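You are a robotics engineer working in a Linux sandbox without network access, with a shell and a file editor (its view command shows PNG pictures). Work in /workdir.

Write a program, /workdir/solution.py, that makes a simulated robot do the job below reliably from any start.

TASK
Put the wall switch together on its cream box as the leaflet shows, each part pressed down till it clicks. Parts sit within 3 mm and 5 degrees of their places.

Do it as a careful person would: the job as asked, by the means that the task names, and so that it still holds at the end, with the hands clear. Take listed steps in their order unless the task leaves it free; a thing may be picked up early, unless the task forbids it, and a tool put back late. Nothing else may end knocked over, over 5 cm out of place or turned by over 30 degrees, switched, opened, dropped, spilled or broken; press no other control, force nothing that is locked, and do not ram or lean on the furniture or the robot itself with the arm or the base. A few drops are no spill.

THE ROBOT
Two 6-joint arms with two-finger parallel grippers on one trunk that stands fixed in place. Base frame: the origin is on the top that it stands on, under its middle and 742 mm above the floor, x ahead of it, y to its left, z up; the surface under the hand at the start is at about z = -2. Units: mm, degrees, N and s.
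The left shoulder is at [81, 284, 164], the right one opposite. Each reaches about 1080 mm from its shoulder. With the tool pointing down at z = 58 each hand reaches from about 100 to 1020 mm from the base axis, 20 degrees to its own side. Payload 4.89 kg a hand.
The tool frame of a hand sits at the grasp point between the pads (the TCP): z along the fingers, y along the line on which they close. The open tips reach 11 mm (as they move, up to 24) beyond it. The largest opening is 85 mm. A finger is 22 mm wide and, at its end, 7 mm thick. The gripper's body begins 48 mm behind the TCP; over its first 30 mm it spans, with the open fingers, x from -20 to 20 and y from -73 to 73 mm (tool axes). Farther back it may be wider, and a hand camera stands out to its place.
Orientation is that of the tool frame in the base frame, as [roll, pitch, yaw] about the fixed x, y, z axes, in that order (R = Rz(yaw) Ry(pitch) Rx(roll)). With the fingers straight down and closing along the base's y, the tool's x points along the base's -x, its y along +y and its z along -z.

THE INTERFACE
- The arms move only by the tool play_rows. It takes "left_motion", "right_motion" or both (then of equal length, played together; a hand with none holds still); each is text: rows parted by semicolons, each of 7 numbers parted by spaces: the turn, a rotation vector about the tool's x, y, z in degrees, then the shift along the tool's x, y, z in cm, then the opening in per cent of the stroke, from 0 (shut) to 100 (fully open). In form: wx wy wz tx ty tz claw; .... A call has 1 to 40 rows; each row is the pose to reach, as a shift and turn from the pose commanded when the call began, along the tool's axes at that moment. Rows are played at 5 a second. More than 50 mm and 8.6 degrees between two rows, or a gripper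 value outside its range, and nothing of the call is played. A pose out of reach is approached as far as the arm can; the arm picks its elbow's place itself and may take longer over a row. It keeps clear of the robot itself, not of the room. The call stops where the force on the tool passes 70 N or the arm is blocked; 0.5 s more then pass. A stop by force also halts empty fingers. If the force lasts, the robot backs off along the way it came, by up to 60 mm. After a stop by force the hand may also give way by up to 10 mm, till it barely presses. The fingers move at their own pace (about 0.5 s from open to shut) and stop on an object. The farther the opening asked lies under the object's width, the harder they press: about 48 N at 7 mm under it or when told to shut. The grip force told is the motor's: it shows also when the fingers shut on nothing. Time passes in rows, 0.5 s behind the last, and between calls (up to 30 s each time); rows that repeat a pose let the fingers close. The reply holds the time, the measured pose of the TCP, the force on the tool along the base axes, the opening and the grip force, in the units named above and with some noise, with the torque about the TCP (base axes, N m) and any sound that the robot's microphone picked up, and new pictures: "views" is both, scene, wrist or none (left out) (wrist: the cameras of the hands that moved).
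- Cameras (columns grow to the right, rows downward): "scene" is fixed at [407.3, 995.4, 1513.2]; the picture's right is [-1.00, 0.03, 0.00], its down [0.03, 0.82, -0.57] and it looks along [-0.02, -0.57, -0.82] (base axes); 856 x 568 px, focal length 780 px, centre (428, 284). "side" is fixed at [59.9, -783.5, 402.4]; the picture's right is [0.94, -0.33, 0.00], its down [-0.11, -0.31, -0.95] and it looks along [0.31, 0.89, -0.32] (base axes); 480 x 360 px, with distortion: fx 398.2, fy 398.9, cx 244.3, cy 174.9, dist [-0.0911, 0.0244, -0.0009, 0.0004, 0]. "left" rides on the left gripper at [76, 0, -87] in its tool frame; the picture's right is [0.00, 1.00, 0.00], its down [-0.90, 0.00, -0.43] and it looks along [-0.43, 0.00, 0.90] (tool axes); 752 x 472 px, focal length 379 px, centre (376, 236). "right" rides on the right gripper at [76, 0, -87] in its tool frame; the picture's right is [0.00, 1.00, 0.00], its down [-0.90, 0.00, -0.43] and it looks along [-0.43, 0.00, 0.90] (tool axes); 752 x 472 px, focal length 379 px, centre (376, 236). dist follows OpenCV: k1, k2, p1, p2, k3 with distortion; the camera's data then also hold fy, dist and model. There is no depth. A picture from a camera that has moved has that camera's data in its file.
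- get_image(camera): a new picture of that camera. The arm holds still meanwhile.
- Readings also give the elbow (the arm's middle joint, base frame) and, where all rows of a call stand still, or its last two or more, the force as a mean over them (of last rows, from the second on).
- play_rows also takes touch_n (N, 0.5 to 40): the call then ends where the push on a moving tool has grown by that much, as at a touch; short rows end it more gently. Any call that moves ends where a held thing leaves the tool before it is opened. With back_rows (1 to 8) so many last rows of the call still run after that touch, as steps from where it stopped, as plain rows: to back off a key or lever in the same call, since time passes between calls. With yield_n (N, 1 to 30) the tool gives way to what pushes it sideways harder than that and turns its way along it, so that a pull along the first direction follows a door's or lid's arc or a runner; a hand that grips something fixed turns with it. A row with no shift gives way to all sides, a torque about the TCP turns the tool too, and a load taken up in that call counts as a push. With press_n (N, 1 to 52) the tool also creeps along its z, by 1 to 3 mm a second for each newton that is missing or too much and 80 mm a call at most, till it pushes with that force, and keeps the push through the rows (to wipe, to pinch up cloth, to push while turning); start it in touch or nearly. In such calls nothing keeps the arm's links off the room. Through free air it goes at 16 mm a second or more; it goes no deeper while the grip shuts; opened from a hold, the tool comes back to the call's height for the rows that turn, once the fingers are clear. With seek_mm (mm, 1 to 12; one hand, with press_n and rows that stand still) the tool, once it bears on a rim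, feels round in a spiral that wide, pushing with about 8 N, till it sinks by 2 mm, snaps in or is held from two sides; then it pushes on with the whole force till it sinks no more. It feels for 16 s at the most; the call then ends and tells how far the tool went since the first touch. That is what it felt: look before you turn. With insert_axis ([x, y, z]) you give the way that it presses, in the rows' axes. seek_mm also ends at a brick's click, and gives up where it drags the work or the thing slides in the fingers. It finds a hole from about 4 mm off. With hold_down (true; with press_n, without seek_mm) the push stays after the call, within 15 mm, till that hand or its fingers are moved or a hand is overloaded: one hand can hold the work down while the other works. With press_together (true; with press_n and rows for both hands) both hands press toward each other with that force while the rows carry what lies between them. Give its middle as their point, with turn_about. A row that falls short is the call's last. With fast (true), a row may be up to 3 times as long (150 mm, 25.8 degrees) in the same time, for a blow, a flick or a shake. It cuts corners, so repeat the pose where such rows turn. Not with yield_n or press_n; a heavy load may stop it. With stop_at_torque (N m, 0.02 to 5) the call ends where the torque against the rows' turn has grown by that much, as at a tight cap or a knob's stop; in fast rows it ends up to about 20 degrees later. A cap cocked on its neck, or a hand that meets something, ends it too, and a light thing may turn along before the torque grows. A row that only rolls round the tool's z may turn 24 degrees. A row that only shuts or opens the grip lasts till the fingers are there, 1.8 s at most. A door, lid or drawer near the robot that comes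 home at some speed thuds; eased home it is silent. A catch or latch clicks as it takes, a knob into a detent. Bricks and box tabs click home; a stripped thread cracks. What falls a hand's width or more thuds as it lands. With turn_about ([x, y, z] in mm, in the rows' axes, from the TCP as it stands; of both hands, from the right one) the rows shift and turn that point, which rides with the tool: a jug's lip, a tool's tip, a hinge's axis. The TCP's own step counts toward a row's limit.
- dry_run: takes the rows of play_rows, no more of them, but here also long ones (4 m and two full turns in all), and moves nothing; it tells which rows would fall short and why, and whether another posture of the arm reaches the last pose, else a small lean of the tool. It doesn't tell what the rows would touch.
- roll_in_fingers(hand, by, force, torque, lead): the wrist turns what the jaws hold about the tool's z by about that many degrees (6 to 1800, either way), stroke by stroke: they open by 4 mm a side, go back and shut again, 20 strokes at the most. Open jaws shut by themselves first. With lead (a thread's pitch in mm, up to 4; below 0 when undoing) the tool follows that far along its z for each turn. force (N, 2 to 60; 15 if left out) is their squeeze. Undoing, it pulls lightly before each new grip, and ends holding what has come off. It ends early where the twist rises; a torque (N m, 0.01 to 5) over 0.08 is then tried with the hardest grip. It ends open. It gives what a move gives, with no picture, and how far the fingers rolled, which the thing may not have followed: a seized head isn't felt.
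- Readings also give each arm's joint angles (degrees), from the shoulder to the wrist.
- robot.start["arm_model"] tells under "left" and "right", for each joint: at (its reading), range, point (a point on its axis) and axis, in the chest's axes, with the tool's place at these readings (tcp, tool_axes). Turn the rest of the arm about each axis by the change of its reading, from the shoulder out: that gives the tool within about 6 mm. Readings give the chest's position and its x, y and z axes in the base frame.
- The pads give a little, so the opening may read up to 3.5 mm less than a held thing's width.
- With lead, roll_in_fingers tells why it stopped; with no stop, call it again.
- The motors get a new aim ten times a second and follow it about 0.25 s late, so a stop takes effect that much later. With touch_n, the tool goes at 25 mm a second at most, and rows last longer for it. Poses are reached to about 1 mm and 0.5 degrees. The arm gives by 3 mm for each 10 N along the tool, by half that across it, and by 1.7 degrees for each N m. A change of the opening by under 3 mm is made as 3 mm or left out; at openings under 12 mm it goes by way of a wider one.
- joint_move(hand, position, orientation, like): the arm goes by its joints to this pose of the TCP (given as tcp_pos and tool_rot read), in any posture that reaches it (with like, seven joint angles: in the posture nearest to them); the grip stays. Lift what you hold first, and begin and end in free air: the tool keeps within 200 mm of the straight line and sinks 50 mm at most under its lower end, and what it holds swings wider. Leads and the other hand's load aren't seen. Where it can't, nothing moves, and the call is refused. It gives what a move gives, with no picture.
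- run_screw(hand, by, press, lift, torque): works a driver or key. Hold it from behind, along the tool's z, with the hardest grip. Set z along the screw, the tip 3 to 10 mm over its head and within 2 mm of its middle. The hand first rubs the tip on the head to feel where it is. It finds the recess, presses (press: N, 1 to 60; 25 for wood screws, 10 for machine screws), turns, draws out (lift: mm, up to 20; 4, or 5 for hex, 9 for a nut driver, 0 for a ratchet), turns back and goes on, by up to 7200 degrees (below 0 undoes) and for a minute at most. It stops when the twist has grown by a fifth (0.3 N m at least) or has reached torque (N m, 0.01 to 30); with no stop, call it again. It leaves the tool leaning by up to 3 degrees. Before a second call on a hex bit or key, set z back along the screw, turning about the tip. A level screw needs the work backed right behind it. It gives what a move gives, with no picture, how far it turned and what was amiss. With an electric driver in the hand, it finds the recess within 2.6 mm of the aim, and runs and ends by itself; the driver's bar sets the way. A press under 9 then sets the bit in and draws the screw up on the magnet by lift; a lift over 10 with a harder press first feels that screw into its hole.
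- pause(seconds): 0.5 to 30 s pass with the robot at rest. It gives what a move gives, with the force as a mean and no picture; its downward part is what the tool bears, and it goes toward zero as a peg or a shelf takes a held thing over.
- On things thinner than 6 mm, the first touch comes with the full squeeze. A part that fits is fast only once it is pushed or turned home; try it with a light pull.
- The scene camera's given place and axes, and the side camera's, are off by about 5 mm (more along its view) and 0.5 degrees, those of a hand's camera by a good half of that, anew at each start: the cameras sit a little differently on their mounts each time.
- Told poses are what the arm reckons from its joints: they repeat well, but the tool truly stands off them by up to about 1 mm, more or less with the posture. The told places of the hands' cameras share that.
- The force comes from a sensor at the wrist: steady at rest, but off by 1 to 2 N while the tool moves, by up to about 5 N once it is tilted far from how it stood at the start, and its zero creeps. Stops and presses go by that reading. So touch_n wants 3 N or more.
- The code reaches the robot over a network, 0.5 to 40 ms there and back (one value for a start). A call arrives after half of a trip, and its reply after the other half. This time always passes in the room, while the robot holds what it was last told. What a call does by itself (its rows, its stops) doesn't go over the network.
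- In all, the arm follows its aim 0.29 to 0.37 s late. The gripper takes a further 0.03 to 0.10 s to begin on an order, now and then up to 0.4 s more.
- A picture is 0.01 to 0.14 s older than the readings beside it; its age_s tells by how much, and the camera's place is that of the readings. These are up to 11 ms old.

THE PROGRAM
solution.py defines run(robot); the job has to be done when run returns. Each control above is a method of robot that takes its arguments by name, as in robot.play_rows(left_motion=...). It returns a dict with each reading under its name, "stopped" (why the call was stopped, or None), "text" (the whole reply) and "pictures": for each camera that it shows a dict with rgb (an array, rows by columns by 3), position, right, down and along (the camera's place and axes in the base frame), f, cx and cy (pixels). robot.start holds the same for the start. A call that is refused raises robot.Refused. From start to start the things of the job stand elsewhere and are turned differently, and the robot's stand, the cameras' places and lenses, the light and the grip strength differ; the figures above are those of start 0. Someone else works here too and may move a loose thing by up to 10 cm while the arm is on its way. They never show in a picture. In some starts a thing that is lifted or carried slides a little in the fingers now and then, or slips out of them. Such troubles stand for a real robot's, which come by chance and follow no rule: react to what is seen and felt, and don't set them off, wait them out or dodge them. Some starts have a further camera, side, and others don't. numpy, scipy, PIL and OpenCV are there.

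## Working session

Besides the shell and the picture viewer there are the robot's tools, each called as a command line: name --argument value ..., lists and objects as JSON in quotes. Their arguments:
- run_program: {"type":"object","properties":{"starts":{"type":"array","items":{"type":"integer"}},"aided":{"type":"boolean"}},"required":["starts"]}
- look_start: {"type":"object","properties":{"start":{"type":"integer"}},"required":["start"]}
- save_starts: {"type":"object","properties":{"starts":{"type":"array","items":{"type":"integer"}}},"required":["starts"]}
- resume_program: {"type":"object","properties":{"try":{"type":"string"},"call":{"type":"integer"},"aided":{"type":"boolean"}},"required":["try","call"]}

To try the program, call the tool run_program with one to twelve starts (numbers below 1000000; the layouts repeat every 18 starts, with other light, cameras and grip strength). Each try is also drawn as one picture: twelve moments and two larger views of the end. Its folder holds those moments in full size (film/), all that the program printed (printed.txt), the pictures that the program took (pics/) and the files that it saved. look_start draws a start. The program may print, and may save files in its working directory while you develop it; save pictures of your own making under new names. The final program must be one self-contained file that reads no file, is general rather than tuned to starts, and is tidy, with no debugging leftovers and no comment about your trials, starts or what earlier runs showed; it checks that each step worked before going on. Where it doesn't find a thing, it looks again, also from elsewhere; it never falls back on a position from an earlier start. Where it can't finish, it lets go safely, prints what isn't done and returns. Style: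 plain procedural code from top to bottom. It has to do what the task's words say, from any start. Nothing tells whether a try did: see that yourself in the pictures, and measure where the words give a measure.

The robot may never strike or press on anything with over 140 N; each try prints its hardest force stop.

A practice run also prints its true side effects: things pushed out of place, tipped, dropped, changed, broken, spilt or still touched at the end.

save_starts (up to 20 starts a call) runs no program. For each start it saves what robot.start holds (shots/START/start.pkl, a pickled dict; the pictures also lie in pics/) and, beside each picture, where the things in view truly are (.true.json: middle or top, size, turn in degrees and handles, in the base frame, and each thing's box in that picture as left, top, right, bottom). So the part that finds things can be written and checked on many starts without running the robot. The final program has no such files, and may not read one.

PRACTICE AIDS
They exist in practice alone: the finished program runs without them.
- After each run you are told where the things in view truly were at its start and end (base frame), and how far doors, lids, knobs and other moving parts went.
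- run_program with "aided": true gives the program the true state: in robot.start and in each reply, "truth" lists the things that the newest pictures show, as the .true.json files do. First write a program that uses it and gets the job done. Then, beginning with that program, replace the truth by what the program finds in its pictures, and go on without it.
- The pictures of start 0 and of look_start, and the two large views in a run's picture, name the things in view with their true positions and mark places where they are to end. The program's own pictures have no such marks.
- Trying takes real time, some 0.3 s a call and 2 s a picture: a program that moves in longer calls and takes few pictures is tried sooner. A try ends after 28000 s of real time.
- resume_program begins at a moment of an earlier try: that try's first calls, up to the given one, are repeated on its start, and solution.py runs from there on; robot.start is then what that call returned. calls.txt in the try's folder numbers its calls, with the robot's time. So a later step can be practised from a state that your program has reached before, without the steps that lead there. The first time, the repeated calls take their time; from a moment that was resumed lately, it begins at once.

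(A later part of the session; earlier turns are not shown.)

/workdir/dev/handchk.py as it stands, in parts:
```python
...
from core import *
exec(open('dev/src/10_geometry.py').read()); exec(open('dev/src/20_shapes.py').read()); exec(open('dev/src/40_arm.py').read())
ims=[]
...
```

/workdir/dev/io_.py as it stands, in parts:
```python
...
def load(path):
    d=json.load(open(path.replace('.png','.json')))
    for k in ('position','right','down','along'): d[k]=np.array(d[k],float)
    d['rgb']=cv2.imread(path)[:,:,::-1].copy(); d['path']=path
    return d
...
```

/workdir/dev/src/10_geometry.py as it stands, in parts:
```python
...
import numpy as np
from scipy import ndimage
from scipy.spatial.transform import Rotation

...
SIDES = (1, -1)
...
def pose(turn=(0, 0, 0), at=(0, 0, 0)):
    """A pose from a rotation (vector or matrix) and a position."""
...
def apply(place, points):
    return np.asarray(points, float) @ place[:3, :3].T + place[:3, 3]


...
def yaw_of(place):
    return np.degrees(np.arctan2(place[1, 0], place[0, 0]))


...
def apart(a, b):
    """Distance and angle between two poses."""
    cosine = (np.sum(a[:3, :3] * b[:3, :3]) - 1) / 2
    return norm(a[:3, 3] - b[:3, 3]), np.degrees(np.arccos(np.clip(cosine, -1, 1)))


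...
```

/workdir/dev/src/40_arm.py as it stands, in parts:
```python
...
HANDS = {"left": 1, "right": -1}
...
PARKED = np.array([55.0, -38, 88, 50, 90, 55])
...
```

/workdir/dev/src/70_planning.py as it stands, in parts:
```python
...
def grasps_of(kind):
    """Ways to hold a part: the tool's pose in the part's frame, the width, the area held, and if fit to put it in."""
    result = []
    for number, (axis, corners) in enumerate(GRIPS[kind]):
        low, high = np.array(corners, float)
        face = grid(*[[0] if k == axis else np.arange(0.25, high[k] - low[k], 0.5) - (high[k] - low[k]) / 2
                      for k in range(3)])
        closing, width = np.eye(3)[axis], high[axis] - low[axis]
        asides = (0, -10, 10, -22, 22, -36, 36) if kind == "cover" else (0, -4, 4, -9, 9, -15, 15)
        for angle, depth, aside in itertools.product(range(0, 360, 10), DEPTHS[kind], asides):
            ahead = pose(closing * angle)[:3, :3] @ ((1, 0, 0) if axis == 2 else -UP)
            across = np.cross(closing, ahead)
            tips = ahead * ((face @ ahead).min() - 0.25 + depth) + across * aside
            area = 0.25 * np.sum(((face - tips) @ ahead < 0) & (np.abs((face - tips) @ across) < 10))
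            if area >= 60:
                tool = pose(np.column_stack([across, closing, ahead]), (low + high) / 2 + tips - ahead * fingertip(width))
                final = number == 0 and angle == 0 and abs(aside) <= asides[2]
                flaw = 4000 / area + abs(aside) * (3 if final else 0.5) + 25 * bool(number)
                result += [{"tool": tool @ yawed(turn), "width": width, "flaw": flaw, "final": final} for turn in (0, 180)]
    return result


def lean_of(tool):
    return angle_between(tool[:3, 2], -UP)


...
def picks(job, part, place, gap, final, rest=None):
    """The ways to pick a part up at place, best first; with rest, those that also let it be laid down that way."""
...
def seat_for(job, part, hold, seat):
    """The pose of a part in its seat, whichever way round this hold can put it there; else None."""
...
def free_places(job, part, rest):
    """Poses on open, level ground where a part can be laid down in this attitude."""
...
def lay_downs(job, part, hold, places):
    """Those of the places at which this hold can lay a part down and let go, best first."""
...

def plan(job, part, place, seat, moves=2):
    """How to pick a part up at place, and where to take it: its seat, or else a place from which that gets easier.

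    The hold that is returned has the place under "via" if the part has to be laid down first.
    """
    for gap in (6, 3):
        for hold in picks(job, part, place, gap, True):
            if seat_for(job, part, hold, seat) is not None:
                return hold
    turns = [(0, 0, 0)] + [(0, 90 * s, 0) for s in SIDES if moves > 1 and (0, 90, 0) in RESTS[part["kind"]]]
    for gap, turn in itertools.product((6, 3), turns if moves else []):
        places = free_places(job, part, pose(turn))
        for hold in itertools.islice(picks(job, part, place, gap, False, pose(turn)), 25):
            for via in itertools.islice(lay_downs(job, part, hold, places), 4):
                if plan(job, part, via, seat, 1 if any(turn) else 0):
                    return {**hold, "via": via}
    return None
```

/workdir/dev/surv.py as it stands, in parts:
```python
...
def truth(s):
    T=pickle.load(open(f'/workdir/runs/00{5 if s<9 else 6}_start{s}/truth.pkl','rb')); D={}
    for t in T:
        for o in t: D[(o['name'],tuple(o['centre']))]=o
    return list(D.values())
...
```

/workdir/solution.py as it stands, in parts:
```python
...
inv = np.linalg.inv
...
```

View /workdir/start0/pics/000_scene.png

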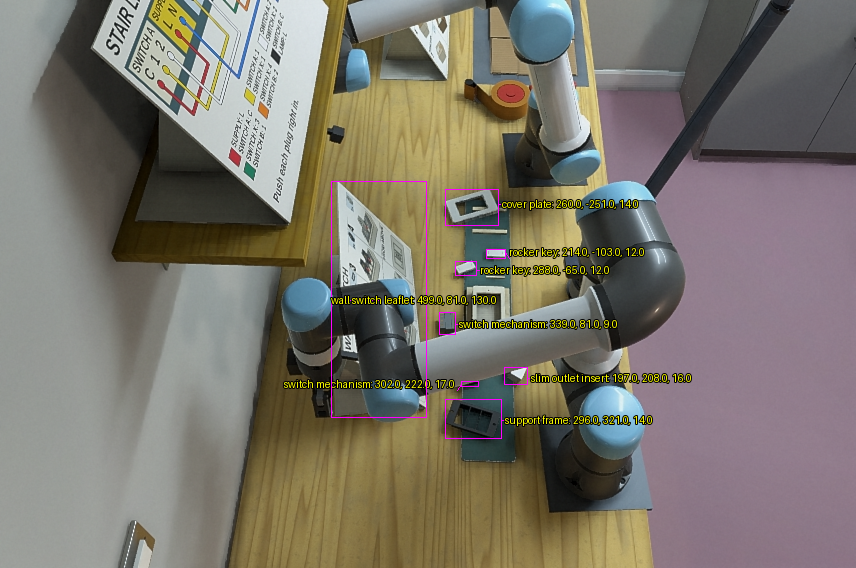

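```bash
cd /workdir && cat dev/exp_common.py dev/exp_phys3.py dev/io_.py dev/sheet.py; ls runs/009_start15; head -c 5000 runs/009_start15/printed.txt
```

```text
def tip(w): return -32.8+np.sqrt(57.15**2-(w/2-5.3)**2)
job={}
def begin(robot):
    job.update({"robot":robot,"reading":robot.start,"width":{h:robot.start[h+'_gripper_width'] for h in HANDS},"aim":{}})
    for h in HANDS: job["aim"][h]=measured(job,h)
def say(h,tag):
    r=job['reading']
    print(tag,r[h+'_tcp_pos'],r[h+'_tool_rot'],r[h+'_ft_force'],r[h+'_gripper_width'],r[h+'_grasp_force'],r.get('heard',''),(r['stopped'] or '')[30:60])
def pl(h,P,width=None,**k):
    r=play(job,h,P,width,**k)
    if r['stopped'] and 'measured one' in r['stopped']: job['aim'][h]=measured(job,h)
    elif r['stopped']: job['aim'][h]=job['aim'][h].copy(); job['aim'][h][2,3]=measured(job,h)[2,3]
    return r
def go(h,T,**k):
    r=pl(h,swing(h,arm_inverse(h,job["aim"][h]),arm_inverse(h,T))+[T],**k)
    e=apart(T,measured(job,h))
    if e[0]>3 or r['stopped']: print('ERR',h,T[:3,3].round(),np.round(e,1),r['stopped'])
def touch(h,T,n=6,**k): pl(h,[T],touch_n=n,**k); say(h,'touch')
def up(h,d,**k): pl(h,[shifted(job['aim'][h],UP*d)]*2,**k)
def grip(h,w,**k): pl(h,[job['aim'][h]]*3,w,**k); say(h,'grip')
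def at(x,y,z,yaw): return yawed(yaw,(x,y,z))@DOWN
def run(robot):
    begin(robot)
    B=yawed(-101,(250,45,36))
    def press(h):
        z=job['aim'][h][2,3]
        for k in range(7):
            up(h,-3); say(h,'  press')
            if job['reading'].get('heard'): break
        up(h,z-job['aim'][h][2,3]-1.5,views='wrist'); say(h,'  off')
    def job1(h,x,y,top,yaw,w,depth,bx,seat_top,byaw,closed=False,tilt=(0,0,0)):
        go(h,at(x,y,top+80,yaw),width=OPEN,views='wrist')
        z=top-depth+tip(w)
        pl(h,[at(x,y,z+25,yaw)]*2,min(OPEN,w+12)); touch(h,at(x,y,z,yaw)); grip(h,w-8); up(h,70); say(h,'lifted')
        p=apply(B,(bx,0,seat_top)); z=p[2]-depth+tip(w)
        go(h,at(p[0],p[1],z+40,byaw),views='wrist'); print('seated tcp z',z)
        touch(h,at(p[0],p[1],z-6,byaw),6,views='wrist')
        if closed:
            grip(h,w+10); up(h,20); grip(h,0); touch(h,at(p[0],p[1],z,byaw))
        press(h)
        grip(h,min(OPEN,w+10) if not closed else 0); up(h,30); up(h,40,width=OPEN,views='wrist')
    job1('right',309,339,16,-20,25.4,9,0,3,-11)
    go('right',at(260,120,150,30))
    job1('right',267,235,32,82,45,11,-24,9,79,True)
    job1('right',211,-65,13.5,79,45,5,-24,15,79)
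    go('right',at(270,-200,300,0)); go('right',arm_forward('right',PARKED)[0])
    go('left',at(270,100,300,0))
    def orbit(p,L):
        for y,t in L:
            R=yawed(y)@pose((0,-t,0))@DOWN
            go('left',pose(at=np.array(p)-apply(R,(76-.43*165,0,-87+.9*165)))@R,views='wrist')
    go('left',at(250,-100,150,0))
    orbit((255,-132,10),((-45,30),(0,35),(45,40),(100,20)))
    orbit((230,-259,15),((60,20),(0,0),(-60,30)))
    job1('left',230,-259,14.5,24,74,8,0,11,-101)
    orbit((250,45,40),((-90,15),(0,25),(45,35),(90,35)))
import json, glob, cv2, numpy as np
def load(path):
    d=json.load(open(path.replace('.png','.json')))
    for k in ('position','right','down','along'): d[k]=np.array(d[k],float)
    d['rgb']=cv2.imread(path)[:,:,::-1].copy(); d['path']=path
    return d
def save(path,rgb): cv2.imwrite(path,np.ascontiguousarray(np.clip(rgb,0,255).astype(np.uint8)[:,:,::-1]))
def tile(ims,n):
    ims=list(ims)
    while len(ims)%n: ims.append(np.zeros_like(ims[0]))
    return np.vstack([np.hstack(ims[i:i+n]) for i in range(0,len(ims),n)])
import sys; sys.path.insert(0,'/workdir/dev')
from io_ import *
# sheet.py run glob first last cols scale x0 y0 x1 y1
run,pat=sys.argv[1:3]; a,b,cols=map(int,sys.argv[3:6]); sc=float(sys.argv[6]); x0,y0,x1,y1=map(int,sys.argv[7:11]) if len(sys.argv)>7 else (0,0,752,472)
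P=[p for p in sorted(glob.glob(f'/workdir/runs/{run}*/pics/{pat}.png'),key=lambda p:int(p.split('/')[-1].split('_')[0])) if a<=int(p.split('/')[-1].split('_')[0])<=b]
ims=[]
for p in P:
    im=cv2.resize(load(p)['rgb'][y0:y1,x0:x1],None,fx=sc,fy=sc,interpolation=cv2.INTER_AREA if sc<1 else cv2.INTER_CUBIC); im=(255*(im/255.)**.8).astype(np.uint8); cv2.putText(im,p.split('/')[-1][:-4],(5,16),0,.5,(255,0,0),2); ims.append(im)
save('/workdir/dev/m1.png',tile(ims,cols))
calls.txt
film
film.png
pics
printed.txt
solution.py
touch [309.7, 338.9, 31.6] [179.9, 0.1, 160.0] [-0.1, 0.1, 0.0] 37.7 0.0  
grip [309.7, 338.9, 31.7] [179.9, 0.1, 160.0] [-0.3, -0.4, 0.1] 25.7 56.3  
lifted [309.4, 338.5, 101.2] [179.9, 0.1, 160.0] [-0.1, -0.2, -0.6] 25.7 55.4  
seated tcp z 53.86888476051033
touch [250.3, 44.7, 64.4] [-179.8, 0.0, 168.8] [-0.2, 0.0, -0.1] 25.2 56.2   the force on the tool changed
  press [250.5, 44.5, 61.6] [-179.9, 0.0, 168.8] [0.1, -0.2, -0.1] 25.2 55.6  
  press [250.2, 44.7, 58.5] [-179.9, 0.0, 168.8] [0.0, 0.2, 0.2] 25.2 56.0  
  press [250.0, 44.7, 56.5] [-179.9, 0.0, 168.8] [0.1, -0.3, 0.2] 25.2 55.8  
  press [250.5, 45.0, 55.9] [-179.9, -0.1, 168.8] [-0.3, -0.7, 6.5] 25.2 55.6  
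  press [250.7, 45.4, 55.8] [-179.9, -0.1, 168.9] [-1.6, -2.4, 13.0] 25.2 55.9  
  press [250.9, 45.4, 55.7] [-180.0, -0.1, 168.9] [-3.1, -1.4, 20.6] 25.2 55.0  
  press [251.0, 45.5, 55.6] [179.9, -0.1, 169.0] [-1.7, -3.1, 27.6] 25.2 55.4  
  off [250.1, 44.5, 63.4] [-180.0, -0.1, 168.9] [-0.2, 0.2, -0.8] 25.2 56.0  
grip [250.1, 44.5, 63.4] [-180.0, -0.1, 168.9] [-0.1, 0.2, -0.6] 35.3 0.1  
touch [267.5, 234.5, 43.5] [179.8, -0.1, -98.1] [-0.1, -0.3, 0.4] 57.1 0.0  
grip [267.5, 234.5, 43.7] [179.8, -0.1, -98.1] [0.2, -0.1, 0.2] 44.9 55.8  
lifted [267.3, 234.5, 113.9] [179.8, -0.1, -98.1] [0.0, -0.2, -0.9] 44.9 55.8  
seated tcp z 55.700298164322
touch [255.2, 68.4, 62.4] [179.9, -0.1, -100.9] [0.1, 0.0, 1.6] 44.9 55.6   the force on the tool changed
grip [255.2, 68.4, 62.4] [179.9, -0.1, -100.9] [-0.1, -0.2, 0.3] 54.7 0.0  
grip [255.2, 68.0, 82.3] [179.9, -0.1, -100.9] [0.3, -0.1, -0.7] 0.0 42.7  
touch [255.4, 68.4, 72.6] [179.9, -0.1, -100.9] [-0.1, -0.1, 1.6] 0.0 47.0   the force on the tool changed
  press [255.5, 68.6, 72.4] [179.9, -0.1, -100.9] [-0.6, -0.8, 7.7] 0.0 47.1  
  press [255.4, 68.4, 72.2] [180.0, 0.1, -100.9] [0.1, -0.2, 14.5] 0.0 46.6  
  press [255.3, 69.0, 71.6] [180.0, -0.2, -100.9] [-0.6, -3.2, 21.4] 0.0 46.2  
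  press [255.5, 69.0, 71.4] [-180.0, 0.0, -100.9] [-1.4, -2.8, 27.3] 0.0 46.8  
  press [255.4, 69.0, 69.8] [-180.0, 0.0, -100.9] [-3.2, -4.6, 31.9] 0.0 47.1 snap, snap 
  off [255.3, 67.9, 70.2] [179.9, -0.1, -100.9] [0.3, 0.0, 0.5] 0.0 42.3  
grip [255.3, 68.1, 70.2] [179.9, -0.1, -100.9] [0.2, -0.1, 0.1] 0.0 42.5  
touch [211.4, -65.5, 29.7] [-180.0, 0.1, -100.9] [-0.2, -0.2, 0.3] 57.1 0.1  
grip [211.4, -65.6, 29.9] [-180.0, 0.2, -100.9] [0.1, -0.1, 0.6] 44.4 45.0  
lifted [211.3, -65.7, 100.0] [-180.0, 0.2, -100.9] [0.3, -0.2, -0.5] 44.4 44.9  
seated tcp z 67.70029816432199
touch [255.4, 68.1, 73.6] [-180.0, 0.2, -100.9] [0.0, 0.0, -1.3] 44.4 44.9 snap  the force on the tool changed
  press [255.4, 68.2, 71.1] [-180.0, 0.2, -100.9] [-0.5, -0.6, 0.6] 44.4 44.9  
  press [255.4, 68.3, 71.0] [-180.0, 0.2, -100.9] [-1.3, -1.8, 7.5] 44.4 44.8  
  press [255.5, 68.5, 70.9] [-180.0, 0.3, -100.9] [-2.4, -3.7, 15.0] 44.4 44.6  
  press [255.5, 68.6, 70.9] [-179.9, 0.3, -100.8] [-1.1, -5.8, 22.6] 44.4 45.3  
  press [255.5, 68.6, 70.8] [180.0, 0.4, -100.8] [-2.1, -4.3, 29.5] 44.4 44.9  
  press [255.6, 68.8, 69.4] [-179.9, 0.6, -100.8] [-3.2, -4.9, 34.1] 44.4 45.4  
  press [255.8, 69.0, 67.6] [180.0, 0.5, -100.7] [-3.5, -6.1, 37.5] 44.4 45.0  
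  off [255.0, 68.0, 72.2] [-180.0, 0.2, -100.9] [0.2, -0.2, -1.4] 44.4 44.6  
grip [255.1, 68.0, 72.2] [-180.0, 0.2, -100.9] [0.0, -0.2, -0.4] 55.2 0.1  
touch [230.2, -258.9, 21.4] [-180.0, 0.0, -156.0] [-0.7, 0.0, 0.7] 85.2 0.1  
grip [230.2, -258.9, 21.9] [-179.9, 0.0, -156.0] [-0.7, 0.4, 0.9] 74.4 55.3  
lifted [230.3, -259.6, 92.2] [-180.0, 0.0, -156.0] [-0.5, -0.1, -0.7] 74.4 55.7  
seated tcp z 53.752418445332516
touch [250.4, 44.8, 60.9] [-179.9, 0.1, 79.2] [-0.2, 0.5, -0.1] 74.4 55.8  the force on the tool changed 
  press [250.3, 44.9, 59.6] [-179.7, 0.5, 79.2] [-0.5, 0.7, 3.3] 74.4 55.9  
  press [250.4, 44.6, 58.7] [-179.5, 0.5, 79.2] [-1.0, 2.8, 9.3] 74.4 56.0  
  press [250.5, 44.5, 56.9] [-179.6, 0.5, 79.2] [-1.5, 3.1, 12.7] 73.9 55.8  
  press [250.7, 44.3, 56.6] [-179.5, 0.4, 79.2] [-2.4, 3.8, 18.9] 73.9 55.7  
  press [250.4, 44.6, 55.1] [-179.4, 0.5, 79.3] [-4.5, 2.5, 23.7] 73.9 55.4 snap 
  off [250.0, 44.6, 59.6] [-179.8, 0.0, 79.3] [-1.6, 0.0, -2.3] 73.9 55.9  
grip [250.0, 44.6, 59.6] [-179.8, 0.1, 78.8] [-0.1, -0.5, -0.4] 83.5 0.2  
```

```bash
cd /workdir && cat > dev/t_plan.py <<'EOF'
exec(open('/workdir/dev/off.py').read())
S=pickle.load(open('dev/scenes.pkl','rb'))
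ST=[("frame",(0,0,-5)),("mechanism",(24,0,-5)),("mechanism",(-24,0,-5)),("outlet",(0,0,-1.5)),("rocker",(24,0,12)),("rocker",(-24,0,12)),("cover",(0,0,7))]
for s in map(int,sys.argv[1:]):
    sc=S[s]
    job=dict(reading={h+'_joint angles':np.insert(PARKED,2,0) for h in HANDS},hand='right',refused={h:[] for h in HANDS},box=sc['box'],board=sc['board'],leaflet=sc['leaflet'],bench=sc['board'][2,3]-8,done=[],loose=[dict(kind=k,place=p) for k,p in sc['parts']])
    msg=f'{s}:'
    for kind,at in ST:
        seat=pose(at=at); t0=time.process_time()
        for part in [p for p in job['loose'] if p['kind']==kind]:
            for it in range(4):
                h=plan(job,part,part['place'],seat)
                if h is None: msg+=f' {kind[:3]} NONE!!'; break
                T=part['place']@h['tool']
                msg+=f" {kind[:3]} {h['hand'][0]} w{h['width']:.0f}+{h['opening']-h['width']:.0f} l{lean_of(T):.0f} f{h['flaw']:.0f}"
                job['hand']=h['hand']
                if 'via' not in h: break
                msg+=f">l{lean_of(h['via']@h['tool']):.0f} d{apart(h['via'],part['place'])[0]:.0f}"; part['place']=h['via']
            if h is not None: break
        job['loose']=[p for p in job['loose'] if p is not part]; job['done'].append((kind,seat))
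        msg+=f' ({time.process_time()-t0:.1f}s) |'
    print(msg,flush=True)
EOF
python3 dev/t_plan.py 0 1 2 3 4 5 6 7 8 9 10 11 12 13 14 15 16 17
```

```text
0: fra r w25+12 l0 f22 (0.1s) | mec r w45+12 l29 f17>l60 d219 mec r w45+12 l0 f25 (0.8s) | mec r w45+12 l49 f16>l40 d51 mec r w45+12 l0 f25 (0.4s) | out r w45+12 l9 f11>l10 d32 out r w45+12 l30 f13>l60 d8 out r w45+12 l0 f12 (1.3s) | roc r w45+12 l1 f29 (0.1s) | roc r w45+12 l1 f36 (0.0s) | cov l w75+11 l5 f25 (0.1s) |
1: fra r w25+12 l1 f22 (0.0s) | mec r w45+12 l4 f11>l10 d29 mec l w45+12 l40 f16>l50 d78 mec l w45+12 l0 f25 (5.1s) | mec r w45+12 l49 f18>l40 d79 mec r w45+12 l0 f25 (0.5s) | out r w45+12 l31 f26>l60 d67 out r w45+12 l0 f12 (0.8s) | roc l w45+12 l19 f43>l20 d175 roc l w45+12 l0 f29 (0.2s) | roc l w45+12 l1 f29 (0.0s) | cov l w75+11 l8 f25 (0.0s) |
2: fra r w25+12 l0 f22 (0.0s) | mec r w45+12 l31 f16>l40 d29 mec r w45+12 l0 f25 (0.5s) | mec r w45+12 l39 f13>l50 d148 mec r w45+12 l0 f25 (0.4s) | out r w45+12 l51 f13>l40 d10 out r w45+12 l0 f12 (0.3s) | roc l w45+12 l0 f29 (0.0s) | roc l w45+12 l1 f36 (0.0s) | cov l w75+11 l4 f25 (0.0s) |
3: fra r w25+12 l1 f22 (0.0s) | mec l w45+12 l58 f28>l50 d82 mec l w45+12 l0 f25 (1.1s) | mec l w45+12 l40 f21>l50 d36 mec l w45+12 l0 f25 (0.4s) | out l w45+12 l31 f13>l60 d54 out l w45+12 l0 f12 (0.3s) | roc l w45+12 l1 f29 (0.0s) | roc r w45+12 l5 f29 (0.0s) | cov l w75+11 l12 f25 (0.0s) |
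4: fra r w25+12 l9 f22 (0.0s) | mec l w45+12 l49 f16>l40 d31 mec r w45+12 l0 f25 (0.4s) | mec l w45+12 l34 f13>l50 d111 mec r w45+12 l0 f25 (0.5s) | out r w45+12 l30 f33>l60 d216 out r w45+12 l0 f12 (0.4s) | roc r w45+12 l1 f29 (0.0s) | roc r w45+12 l1 f50 (0.0s) | cov l w75+11 l0 f25 (0.0s) |
5: fra r w25+12 l6 f22 (0.0s) | mec l w45+12 l41 f18>l50 d59 mec r w45+12 l0 f25 (0.5s) | mec l w45+12 l34 f13>l50 d55 mec l w45+12 l0 f25 (0.4s) | out l w45+12 l40 f13>l50 d32 out r w45+12 l0 f12 (0.3s) | roc r w45+12 l0 f29 (0.0s) | roc r w45+12 l1 f36 (0.0s) | cov l w75+11 l7 f25 (0.0s) |
6: fra r w25+12 l9 f22 (0.0s) | mec r w45+12 l34 f13>l50 d61 mec r w45+12 l0 f25 (0.5s) | mec r w45+12 l45 f16>l40 d51 mec r w45+12 l0 f25 (0.4s) | out r w45+12 l26 f13>l50 d86 out r w45+12 l0 f12 (0.4s) | roc r w45+12 l3 f36 (0.0s) | roc r w45+12 l3 f36 (0.0s) | cov l w75+11 l10 f25 (0.0s) |
7: fra r w25+12 l8 f22 (0.0s) | mec r w45+12 l41 f13>l50 d80 mec r w45+12 l0 f25 (0.4s) | mec r w45+12 l35 f13>l50 d15 mec r w45+12 l0 f25 (0.5s) | out r w45+12 l41 f13>l50 d37 out r w45+12 l0 f12 (0.3s) | roc r w45+12 l16 f58>l30 d53 roc r w45+12 l0 f29 (0.2s) | roc l w45+12 l1 f36 (0.0s) | cov l w75+11 l11 f55 (0.0s) |
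8: fra r w25+12 l2 f22 (0.0s) | mec r w45+12 l29 f13>l50 d50 mec r w45+12 l0 f25 (0.4s) | mec r w32+12 l2 f38>l0 d52 mec r w45+12 l40 f16>l50 d121 mec r w45+12 l0 f25 (1.3s) | out r w45+12 l39 f13>l50 d46 out r w45+12 l0 f12 (0.3s) | roc l w45+12 l1 f36 (0.0s) | roc l w45+12 l0 f55 (0.0s) | cov l w75+11 l4 f25 (0.0s) |
9: fra r w25+12 l10 f22 (0.0s) | mec r w45+12 l48 f16>l40 d23 mec r w45+12 l0 f25 (0.4s) | mec r w45+12 l2 f12>l0 d18 mec r w45+12 l0 f10>l0 d0 mec r w45+12 l0 f10>l0 d0 mec r w45+12 l0 f10>l0 d0 (8.2s) | out r w39+12 l5 f38>l0 d58 out r w45+12 l40 f13>l50 d8 out r w45+12 l0 f12 (1.1s) | roc l w45+12 l3 f55 (0.0s) | roc l w45+12 l1 f29 (0.0s) | cov l w75+11 l12 f25 (0.0s) |
10: fra r w25+12 l1 f22 (0.0s) | mec r w45+12 l7 f12>l20 d35 mec l w45+12 l40 f16>l50 d5 mec l w45+12 l0 f25 (1.1s) | mec l w45+12 l41 f16>l50 d104 mec l w45+12 l0 f25 (0.5s) | out l w45+12 l42 f29>l50 d24 out l w45+12 l0 f12 (0.6s) | roc l w45+12 l21 f50 (0.0s) | roc l w45+12 l0 f36 (0.0s) | cov l w75+11 l3 f40 (0.0s) |
11: fra r w25+12 l1 f22 (0.0s) | mec r w45+12 l30 f32>l60 d146 mec r w45+12 l0 f25 (0.4s) | mec r w45+12 l1 f25 (0.1s) | out r w45+12 l39 f13>l50 d49 out r w45+12 l0 f12 (0.3s) | roc r w45+12 l3 f29 (0.0s) | roc l w45+12 l1 f36 (0.0s) | cov l w75+11 l7 f25 (0.0s) |
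12: fra r w25+12 l1 f22 (0.0s) | mec l w45+12 l58 f34>l40 d38 mec l w45+12 l0 f25 (0.5s) | mec l w45+12 l34 f13>l50 d188 mec l w45+12 l0 f25 (0.4s) | out r w45+12 l41 f13>l50 d8 out r w45+12 l0 f12 (0.3s) | roc r w45+12 l0 f36 (0.0s) | roc l w45+12 l0 f36 (0.0s) | cov l w75+11 l9 f25 (0.0s) |
13: fra r w25+12 l11 f22 (0.0s) | mec r w45+12 l39 f16>l50 d45 mec r w45+12 l0 f25 (0.4s) | mec r w45+12 l10 f11>l10 d90 mec r w45+12 l40 f16>l50 d5 mec r w45+12 l0 f25 (1.2s) | out r w45+12 l40 f13>l50 d64 out r w45+12 l0 f12 (0.3s) | roc r w45+12 l1 f29 (0.0s) | roc l w45+12 l1 f36 (0.0s) | cov l w75+11 l7 f25 (0.0s) |
14: fra r w25+12 l1 f22 (0.0s) | mec r w45+12 l34 f16>l60 d203 mec r w45+12 l0 f25 (0.6s) | mec r w45+12 l32 f13>l60 d170 mec r w45+12 l0 f25 (0.5s) | out r w45+12 l49 f13>l40 d36 out r w45+12 l0 f12 (0.3s) | roc r w45+12 l1 f29 (0.0s) | roc l w45+12 l0 f36 (0.0s) | cov l w75+11 l7 f25 (0.0s) |
15: fra r w25+12 l1 f22 (0.0s) | mec r w45+12 l1 f25 (0.1s) | mec l w45+12 l41 f18>l50 d168 mec r w45+12 l0 f25 (0.5s) | out r w45+12 l31 f33>l60 d60 out r w45+12 l0 f12 (0.4s) | roc r w45+12 l1 f29 (0.0s) | roc r w45+12 l1 f36 (0.0s) | cov l w75+11 l5 f25 (0.0s) |
16: fra r w25+12 l0 f22 (0.0s) | mec l w45+12 l60 f13>l50 d53 mec r w45+12 l0 f25 (0.4s) | mec r w45+12 l39 f16>l50 d31 mec r w45+12 l0 f25 (0.5s) | out r w45+12 l6 f11>l10 d50 out r w45+12 l40 f13>l50 d8 out r w45+12 l0 f12 (10.3s) | roc r w45+12 l1 f71 (0.1s) | roc l w22+12 l5 f59>l20 d199 roc r w45+12 l0 f29 (0.2s) | cov r w75+11 l8 f25 (0.0s) |
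17: fra r w25+12 l0 f22 (0.0s) | mec r w45+12 l1 f25 (0.2s) | mec r w45+12 l40 f16>l50 d36 mec r w45+12 l0 f25 (0.5s) | out r w45+12 l35 f13>l50 d24 out r w45+12 l0 f12 (0.3s) | roc r w22+12 l20 f53>l10 d33 roc r w45+12 l0 f29 (0.2s) | roc r w45+12 l3 f29 (0.0s) | cov r w75+11 l12 f25 (0.0s) |
```

```bash
cd /workdir
cat > /tmp/t.py <<'EOF'
exec(open('/workdir/dev/off.py').read())
S=pickle.load(open('dev/scenes.pkl','rb'))
for s,idx in ((9,4),(9,3),(1,3),(16,2),(0,2),(10,3),(13,4)):
    sc=S[s]
    job=dict(reading={h+'_joint angles':np.insert(PARKED,2,0) for h in HANDS},hand='right',refused={h:[] for h in HANDS},box=sc['box'],board=sc['board'],leaflet=sc['leaflet'],bench=sc['board'][2,3]-8,done=[],loose=[dict(kind=k,place=p) for k,p in sc['parts']])
    part=job['loose'][idx]; P=part['place']
    print(s,part['kind'],P[:3,3],'z',P[:3,2],'y',P[:3,1],'board',apply(inv(sc['board']),P[:3,3]),'leaf',apply(inv(sc['leaflet']@pose((-60,0,0))),P[:3,3]))
    for gap in (6,3):
        L=list(picks(job,part,P,gap,False,np.eye(4)))
        places=free_places(job,part,np.eye(4))
        print(' gap',gap,len(L),[(h['hand'][0],round(lean_of(P@h['tool'])),round(lean_of(h['tool'])),len(list(itertools.islice(lay_downs(job,part,h,places),3)))) for h in L[:30:3]])
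EOF
python3 /tmp/t.py
```

```text
9 mechanism [146.78 240.87   9.66] z [-0.9   0.43 -0.02] y [-0.42 -0.9  -0.03] board [-312.89  -45.63    9.08] leaf [-270.09 -226.61   11.58]
 gap 6 0 []
 gap 3 0 []
9 mechanism [221.24 113.19  10.39] z [0.6  0.8  0.03] y [-0.8   0.6   0.01] board [-177.47   13.61    9.82] leaf [-142.24 -152.44   12.32]
 gap 6 140 [('r', 48, 40, 3), ('r', 38, 50, 2), ('r', 48, 40, 3), ('l', 48, 40, 3), ('r', 38, 50, 3), ('r', 48, 40, 3), ('r', 38, 50, 0), ('r', 48, 40, 3), ('l', 38, 50, 2), ('r', 28, 60, 0)]
 gap 3 150 [('r', 48, 40, 3), ('r', 38, 50, 2), ('r', 38, 50, 3), ('r', 28, 60, 0), ('r', 28, 60, 0), ('l', 38, 50, 3), ('l', 38, 50, 3), ('r', 38, 50, 3), ('r', 28, 60, 0), ('l', 38, 50, 2)]
1 mechanism [272.23 170.65   9.82] z [ 0.93  0.29 -0.23] y [-0.29  0.96  0.01] board [-193.11   69.54    7.73] leaf [-113.6  -108.32   10.23]
 gap 6 2 [('l', 43, 60, 0)]
 gap 3 2 [('l', 43, 60, 0)]
16 outlet [208.46  43.2   14.4 ] z [ 0.96 -0.21 -0.2 ] y [ 0.2   0.98 -0.1 ] board [-131.08   63.43   10.3 ] leaf [ -38.37 -102.28   12.8 ]
 gap 6 0 []
 gap 3 0 []
0 outlet [196.49 208.04  15.85] z [-0.85  0.45 -0.27] y [-0.44 -0.89 -0.12] board [-138.97  -59.67    9.  ] leaf [-143.04 -198.21   11.5 ]
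 gap 6 0 []
 gap 3 0 []
10 mechanism [335.26 251.39   8.24] z [ 0.86 -0.23 -0.45] y [ 0.26  0.97 -0.01] board [-261.44   62.01    9.06] leaf [-187.35  -70.12   11.56]
 gap 6 0 []
 gap 3 0 []
13 mechanism [316.33  91.42   8.89] z [ 0.86  0.47 -0.17] y [-0.44  0.88  0.18] board [-100.68   62.01    9.01] leaf [-163.22  -75.54   11.51]
 gap 6 0 []
 gap 3 0 []
```

```bash
cd /workdir && cat > /tmp/t.py <<'EOF'
exec(open('/workdir/dev/off.py').read())
S=pickle.load(open('dev/scenes.pkl','rb'))
for s,idx in ((9,4),):
    sc=S[s]
    job=dict(reading={h+'_joint angles':np.insert(PARKED,2,0) for h in HANDS},hand='right',refused={h:[] for h in HANDS},box=sc['box'],board=sc['board'],leaflet=sc['leaflet'],bench=sc['board'][2,3]-8,done=[],loose=[dict(kind=k,place=p) for k,p in sc['parts']])
    part=job['loose'][idx]; job['loose']=[p for k,p in enumerate(job['loose']) if k not in (1,3)]
    print(sc['board'][:3,3],yaw_of(sc['board']),sc['leaflet'][:3,3])
    for it in range(3):
        P=part['place']
        print(s,part['kind'],P[:3,3],'z',P[:3,2],'y',P[:3,1])
        for gap in (6,3):
            L=list(picks(job,part,P,gap,False,np.eye(4)))
            places=free_places(job,part,np.eye(4)); print([p[:2,3] for c,p in places[::18]])
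            print(' gap',gap,len(L),[(h['hand'][0],round(lean_of(P@h['tool'])),round(lean_of(h['tool'])),len(list(itertools.islice(lay_downs(job,part,h,places),3)))) for h in L[:60:2]])
        h=plan(job,part,P,pose(at=(24,0,-5))); part['place']=h['via']
EOF
python3 /tmp/t.py
```

```text
[228.19 -64.66   0.58] -83.37807686633109 [374.   -28.7   -1.92]
9 mechanism [146.78 240.87   9.66] z [-0.9   0.43 -0.02] y [-0.42 -0.9  -0.03]
[array([165., 240.]), array([105., 225.]), array([195., 195.]), array([105., 165.]), array([180., 135.]), array([240., 330.]), array([285., 240.]), array([120., 105.]), array([285., 300.]), array([285., 360.]), array([330., 270.]), array([300., 180.]), array([330., 330.]), array([375., 300.])]
 gap 6 0 []
[array([165., 240.]), array([105., 225.]), array([195., 195.]), array([105., 165.]), array([180., 135.]), array([240., 330.]), array([285., 240.]), array([120., 105.]), array([285., 300.]), array([285., 360.]), array([330., 270.]), array([300., 180.]), array([330., 330.]), array([375., 300.])]
 gap 3 0 []
9 mechanism [165.   240.    11.58] z [-0.94  0.34  0.  ] y [-0.34 -0.94  0.  ]
[array([165., 240.]), array([195., 195.]), array([105., 225.]), array([105., 165.]), array([180., 135.]), array([240., 330.]), array([285., 240.]), array([285., 300.]), array([120., 105.]), array([330., 270.]), array([285., 360.]), array([300., 180.]), array([330., 330.]), array([375., 300.])]
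 gap 6 12 [('r', 30, 60, 0), ('r', 30, 60, 0), ('r', 30, 60, 0), ('r', 30, 60, 0), ('r', 30, 60, 0), ('r', 30, 60, 0)]
[array([165., 240.]), array([195., 195.]), array([105., 225.]), array([105., 165.]), array([180., 135.]), array([240., 330.]), array([285., 240.]), array([285., 300.]), array([120., 105.]), array([330., 270.]), array([285., 360.]), array([300., 180.]), array([330., 330.]), array([375., 300.])]
 gap 3 14 [('r', 30, 60, 0), ('r', 30, 60, 3), ('r', 30, 60, 0), ('r', 30, 60, 0), ('r', 30, 60, 0), ('r', 30, 60, 0), ('r', 30, 60, 0)]
9 mechanism [165.   240.    11.58] z [-0.94  0.34  0.  ] y [-0.34 -0.94  0.  ]
[array([165., 240.]), array([195., 195.]), array([105., 225.]), array([105., 165.]), array([180., 135.]), array([240., 330.]), array([285., 240.]), array([285., 300.]), array([120., 105.]), array([330., 270.]), array([285., 360.]), array([300., 180.]), array([330., 330.]), array([375., 300.])]
 gap 6 12 [('r', 30, 60, 0), ('r', 30, 60, 0), ('r', 30, 60, 0), ('r', 30, 60, 0), ('r', 30, 60, 0), ('r', 30, 60, 0)]
[array([165., 240.]), array([195., 195.]), array([105., 225.]), array([105., 165.]), array([180., 135.]), array([240., 330.]), array([285., 240.]), array([285., 300.]), array([120., 105.]), array([330., 270.]), array([285., 360.]), array([300., 180.]), array([330., 330.]), array([375., 300.])]
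 gap 3 14 [('r', 30, 60, 0), ('r', 30, 60, 3), ('r', 30, 60, 0), ('r', 30, 60, 0), ('r', 30, 60, 0), ('r', 30, 60, 0), ('r', 30, 60, 0)]
```

```bash
cd /workdir && python3 - <<'EOF'
import re
p='dev/src/70_planning.py'; s=open(p).read()
s=s.replace('''final = number == 0 and angle == 0 and abs(aside) <= asides[2]''','''final = number == 0 and angle == 0 and depth <= 12 and abs(aside) <= asides[2]''')
a=s.index('def plan(')
s=s[:a]+'''def plan(job, part, place, seat, moves=2, gaps=(6, 3)):
    """How to pick a part up at place, and where to take it: its seat, or else a place from which that gets easier.

    The hold that is returned has the place under "via" if the part has to be laid down first.
    """
    for gap in gaps:
        for hold in picks(job, part, place, gap, True):
            if seat_for(job, part, hold, seat) is not None:
                return hold
    turns = [(0, 0, 0)] + [(0, 90 * s, 0) for s in SIDES if moves > 1 and (0, 90, 0) in RESTS[part["kind"]]]
    for turn, gap in itertools.product(turns if moves else [], gaps):
        places = free_places(job, part, pose(turn))
        for hold in itertools.islice(picks(job, part, place, gap, False, pose(turn)), 25):
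            for via in itertools.islice(lay_downs(job, part, hold, places), 4):
                if plan(job, part, via, seat, 1 if any(turn) else 0, gaps[:1]):
                    return {**hold, "via": via}
    return None
'''
open(p,'w').write(s)
p='dev/src/10_geometry.py'; s=open(p).read(); s=s.replace('from scipy import ndimage\n',''); open(p,'w').write(s)
EOF
grep -n ndimage dev/src/*; python3 dev/t_plan.py 0 1 8 9 10 13 16; grep -h -i -A3 "fall short" runs/*/printed.txt | head -20; head -20 runs/009_start15/calls.txt | cut -c1-200; python3 -c "
import pickle;T=pickle.load(open('runs/005_start0/truth.pkl','rb'));print(T[1][:3])"
```

```text
0: fra r w25+12 l0 f22 (0.1s) | mec r w45+12 l29 f17>l60 d219 mec r w45+12 l0 f25 (0.7s) | mec r w45+12 l49 f16>l40 d51 mec r w45+12 l0 f25 (0.3s) | out r w45+12 l9 f11>l10 d32 out r w45+12 l30 f13>l60 d8 out r w45+12 l0 f17 (1.5s) | roc r w45+12 l1 f29 (0.2s) | roc r w45+12 l1 f36 (0.0s) | cov l w75+11 l5 f25 (0.2s) |
1: fra r w25+12 l1 f22 (0.0s) | mec r w45+12 l4 f11>l10 d29 mec l w45+12 l40 f16>l50 d78 mec l w45+12 l0 f25 (3.5s) | mec r w45+12 l49 f18>l40 d79 mec r w45+12 l0 f25 (0.4s) | out r w45+12 l31 f26>l60 d67 out r w45+12 l0 f17 (0.8s) | roc l w45+12 l19 f43>l20 d175 roc l w45+12 l0 f29 (0.2s) | roc l w45+12 l1 f29 (0.0s) | cov l w75+11 l8 f25 (0.0s) |
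8: fra r w25+12 l2 f22 (0.0s) | mec r w45+12 l29 f13>l50 d50 mec r w45+12 l0 f25 (0.3s) | mec r w45+6 l42 f48>l50 d169 mec r w45+12 l0 f25 (0.6s) | out r w45+12 l39 f13>l50 d46 out r w45+12 l0 f17 (0.3s) | roc l w45+12 l1 f36 (0.0s) | roc l w45+12 l0 f55 (0.0s) | cov l w75+11 l4 f25 (0.0s) |
9: fra r w25+12 l10 f22 (0.0s) | mec r w45+12 l48 f16>l40 d23 mec r w45+12 l0 f25 (0.4s) | mec r w45+12 l2 f12>l0 d18 mec r w45+12 l40 f25>l50 d5 mec r w45+12 l0 f25 (2.5s) | out r w39+12 l5 f38>l0 d58 out r w45+12 l40 f13>l50 d8 out r w45+12 l0 f17 (1.4s) | roc l w45+12 l3 f55 (0.0s) | roc l w45+12 l1 f29 (0.0s) | cov l w75+11 l12 f25 (0.0s) |
10: fra r w25+12 l1 f22 (0.0s) | mec r w45+12 l7 f12>l20 d35 mec l w45+12 l40 f16>l50 d5 mec l w45+12 l0 f25 (1.1s) | mec l w45+12 l41 f16>l50 d104 mec l w45+12 l0 f25 (0.4s) | out l w45+12 l42 f29>l50 d24 out l w45+12 l0 f17 (0.6s) | roc l w45+12 l21 f50 (0.0s) | roc l w45+12 l0 f36 (0.0s) | cov l w75+11 l3 f40 (0.0s) |
13: fra r w25+12 l11 f22 (0.0s) | mec r w45+12 l39 f16>l50 d45 mec r w45+12 l0 f25 (0.3s) | mec r w45+12 l10 f11>l10 d90 mec r w45+12 l40 f16>l50 d5 mec r w45+12 l0 f25 (1.2s) | out r w45+12 l40 f13>l50 d64 out r w45+12 l0 f17 (0.3s) | roc r w45+12 l1 f29 (0.0s) | roc l w45+12 l1 f36 (0.0s) | cov l w75+11 l7 f25 (0.0s) |
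16: fra r w25+12 l0 f22 (0.0s) | mec l w45+12 l60 f13>l50 d53 mec r w45+12 l0 f25 (0.3s) | mec r w45+12 l39 f16>l50 d31 mec r w45+12 l0 f25 (0.3s) | out r w45+12 l6 f11>l10 d50 out r w45+12 l40 f13>l50 d8 out r w45+12 l0 f17 (5.9s) | roc r w45+12 l1 f71 (0.1s) | roc l w22+12 l5 f59>l20 d199 roc r w45+12 l0 f29 (0.2s) | cov r w75+11 l8 f25 (0.0s) |
{'stopped': None, 'text': 'left hand would fall short: row 1 (row 1: the arm would meet the other arm; short by 120.0 mm and 0.0 degrees; no clear posture reaches the last pose from here)', 'left hand would fall short': 'row 1 (row 1: the arm would meet the other arm; short by 120.0 mm and 0.0 degrees; no clear posture reaches the last pose from here)', 'truth': [{'name': 'support frame', 'centre': [296.0, 321.0, 14.0], 'size': [104.0, 58.0, 16.0], 'yaw': -21.0, 'tilt': 0, 'foot_top_z': [6.0, 22.0]}, {'name': 'switch mechanism', 'centre': [339.0, 81.0, 9.0], 'size': [22.0, 45.0, 32.0], 'yaw': 1.0, 'tilt': 90, 'foot_top_z': [-2.0, 20.0]}, {'name': 'switch mechanism', 'centre': [302.0, 222.0, 17.0], 'size': [22.0, 45.0, 32.0], 'yaw': -75.0, 'tilt': 90, 'foot_top_z': [6.0, 28.0]}, {'name': 'slim outlet insert', 'centre': [197.0, 208.0, 16.0], 'size': [22.0, 45.0, 39.0], 'yaw': 176.0, 'tilt': 106, 'foot_top_z': [-2.0, 35.0]}, {'name': 'rocker key', 'centre': [288.0, -65.0, 12.0], 'size': [22.0, 45.0, 13.0], 'yaw': 112.0, 'tilt': 0, 'foot_top_z': [6.0, 19.0]}, {'name': 'rocker key', 'centre': [214.0, -103.0, 12.0], 'size': [22.0, 45.0, 13.0], 'yaw': -94.0, 'tilt': 0, 'foot_top_z': [6.0, 19.0]}, {'name': 'cover plate', 'centre': [260.0, -251.0, 14.0], 'size': [118.0, 74.0, 13.0], 'yaw': 14.0, 'tilt': 6, 'foot_top_z': [1.0, 27.0]}, {'name': 'surface box', 'centre': [245.0, 65.0, 24.0], 'size': [116.0, 72.0, 36.0], 'yaw': -94.0, 'tilt':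 0, 'foot_top_z': [6.0, 42.0]}, {'name': 'wall switch board', 'centre': [245.0, 65.0, 7.0], 'size': [690.0, 110.0, 18.0], 'yaw': -94.0, 'tilt': 0, 'foot_top_z': [-2.0, 16.0]}, {'name': 'wall switch leaflet', 'centre': [499.0, 81.0, 130.0], 'size': [420.0, 193.0, 265.0], 'yaw': -87.0, 'tilt': 0, 'foot_top_z': [-2.0, 263.0]}, {'name': 'red tape gun', 'centre': [96.0, -627.0, 27.0], 'size': [307.0, 125.0, 58.0], 'yaw': 6.0, 'tilt': 0, 'foot_top_z': [-2.0, 56.0], 'handles': [[5.0, -653.0, 27.0]]}], 'pictures': {}}
{'stopped': None, 'text': "left hand would fall short: row 1 (row 1: the arm would meet the robot's body; short by 106.0 mm and 0.0 degrees; no clear posture reaches the last pose from here)", 'left hand would fall short': "row 1 (row 1: the arm would meet the robot's body; short by 106.0 mm and 0.0 degrees; no clear posture reaches the last pose from here)", 'truth': [{'name': 'support frame', 'centre': [296.0, 321.0, 14.0], 'size': [104.0, 58.0, 16.0], 'yaw': -21.0, 'tilt': 0, 'foot_top_z': [6.0, 22.0]}, {'name': 'switch mechanism', 'centre': [339.0, 81.0, 9.0], 'size': [22.0, 45.0, 32.0], 'yaw': 1.0, 'tilt': 90, 'foot_top_z': [-2.0, 20.0]}, {'name': 'switch mechanism', 'centre': [302.0, 222.0, 17.0], 'size': [22.0, 45.0, 32.0], 'yaw': -75.0, 'tilt': 90, 'foot_top_z': [6.0, 28.0]}, {'name': 'slim outlet insert', 'centre': [197.0, 208.0, 16.0], 'size': [22.0, 45.0, 39.0], 'yaw': 176.0, 'tilt': 106, 'foot_top_z': [-2.0, 35.0]}, {'name': 'rocker key', 'centre': [288.0, -65.0, 12.0], 'size': [22.0, 45.0, 13.0], 'yaw': 112.0, 'tilt': 0, 'foot_top_z': [6.0, 19.0]}, {'name': 'rocker key', 'centre': [214.0, -103.0, 12.0], 'size': [22.0, 45.0, 13.0], 'yaw': -94.0, 'tilt': 0, 'foot_top_z': [6.0, 19.0]}, {'name': 'cover plate', 'centre': [260.0, -251.0, 14.0], 'size': [118.0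, 74.0, 13.0], 'yaw': 14.0, 'tilt': 6, 'foot_top_z': [1.0, 27.0]}, {'name': 'surface box', 'centre': [245.0, 65.0, 24.0], 'size': [116.0, 72.0, 36.0], 'yaw': -94.0, 'tilt': 0, 'foot_top_z': [6.0, 42.0]}, {'name': 'wall switch board', 'centre': [245.0, 65.0, 7.0], 'size': [690.0, 110.0, 18.0], 'yaw': -94.0, 'tilt': 0, 'foot_top_z': [-2.0, 16.0]}, {'name': 'wall switch leaflet', 'centre': [499.0, 81.0, 130.0], 'size': [420.0, 193.0, 265.0], 'yaw': -87.0, 'tilt': 0, 'foot_top_z': [-2.0, 263.0]}, {'name': 'red tape gun', 'centre': [96.0, -627.0, 27.0], 'size': [307.0, 125.0, 58.0], 'yaw': 6.0, 'tilt': 0, 'foot_top_z': [-2.0, 56.0], 'handles': [[5.0, -653.0, 27.0]]}], 'pictures': {}}
{'stopped': None, 'text': "left hand would fall short: row 1, 2 (row 1: the arm would meet the robot's body; short by 34.0 mm and 0.0 degrees; no clear posture reaches the last pose from here; it does with the tool turned by [-21.0, 21.0, 0.0] degrees about the base axes)", 'left hand would fall short': "row 1, 2 (row 1: the arm would meet the robot's body; short by 34.0 mm and 0.0 degrees; no clear posture reaches the last pose from here; it does with the tool turned by [-21.0, 21.0, 0.0] degrees about the base axes)", 'truth': [{'name': 'support frame', 'centre': [296.0, 321.0, 14.0], 'size': [104.0, 58.0, 16.0], 'yaw': -21.0, 'tilt': 0, 'foot_top_z': [6.0, 22.0]}, {'name': 'switch mechanism', 'centre': [339.0, 81.0, 9.0], 'size': [22.0, 45.0, 32.0], 'yaw': 1.0, 'tilt': 90, 'foot_top_z': [-2.0, 20.0]}, {'name': 'switch mechanism', 'centre': [302.0, 222.0, 17.0], 'size': [22.0, 45.0, 32.0], 'yaw': -75.0, 'tilt': 90, 'foot_top_z': [6.0, 28.0]}, {'name': 'slim outlet insert', 'centre': [197.0, 208.0, 16.0], 'size': [22.0, 45.0, 39.0], 'yaw': 176.0, 'tilt': 106, 'foot_top_z': [-2.0, 35.0]}, {'name':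 'rocker key', 'centre': [288.0, -65.0, 12.0], 'size': [22.0, 45.0, 13.0], 'yaw': 112.0, 'tilt': 0, 'foot_top_z': [6.0, 19.0]}, {'name': 'rocker key', 'centre': [214.0, -103.0, 12.0], 'size': [22.0, 45.0, 13.0], 'yaw': -94.0, 'tilt': 0, 'foot_top_z': [6.0, 19.0]}, {'name': 'cover plate', 'centre': [260.0, -251.0, 14.0], 'size': [118.0, 74.0, 13.0], 'yaw': 14.0, 'tilt': 6, 'foot_top_z': [1.0, 27.0]}, {'name': 'surface box', 'centre': [245.0, 65.0, 24.0], 'size': [116.0, 72.0, 36.0], 'yaw': -94.0, 'tilt': 0, 'foot_top_z': [6.0, 42.0]}, {'name': 'wall switch board', 'centre': [245.0, 65.0, 7.0], 'size': [690.0, 110.0, 18.0], 'yaw': -94.0, 'tilt': 0, 'foot_top_z': [-2.0, 16.0]}, {'name': 'wall switch leaflet', 'centre': [499.0, 81.0, 130.0], 'size': [420.0, 193.0, 265.0], 'yaw': -87.0, 'tilt': 0, 'foot_top_z': [-2.0, 263.0]}, {'name': 'red tape gun', 'centre': [96.0, -627.0, 27.0], 'size': [307.0, 125.0, 58.0], 'yaw': 6.0, 'tilt': 0, 'foot_top_z': [-2.0, 56.0], 'handles': [[5.0, -653.0, 27.0]]}], 'pictures': {}}
1 0.9 s play_rows
2 3.7 s play_rows
3 4.5 s play_rows
4 7.3 s play_rows
5 9.4 s play_rows
6 12.0 s play_rows
7 14.8 s play_rows
8 16.5 s play_rows
9 18.1 s play_rows
10 20.1 s play_rows
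11 21.4 s play_rows
12 23.8 s play_rows
13 25.9 s play_rows
14 27.0 s play_rows
15 28.0 s play_rows
16 29.0 s play_rows
17 30.1 s play_rows
18 31.1 s play_rows
19 32.1 s play_rows
20 33.1 s play_rows
[{'name': 'support frame', 'centre': [296.0, 321.0, 14.0], 'size': [104.0, 58.0, 16.0], 'yaw': -21.0, 'tilt': 0, 'foot_top_z': [6.0, 22.0]}, {'name': 'switch mechanism', 'centre': [339.0, 81.0, 9.0], 'size': [22.0, 45.0, 32.0], 'yaw': 1.0, 'tilt': 90, 'foot_top_z': [-2.0, 20.0]}, {'name': 'switch mechanism', 'centre': [302.0, 222.0, 17.0], 'size': [22.0, 45.0, 32.0], 'yaw': -75.0, 'tilt': 90, 'foot_top_z': [6.0, 28.0]}]
```

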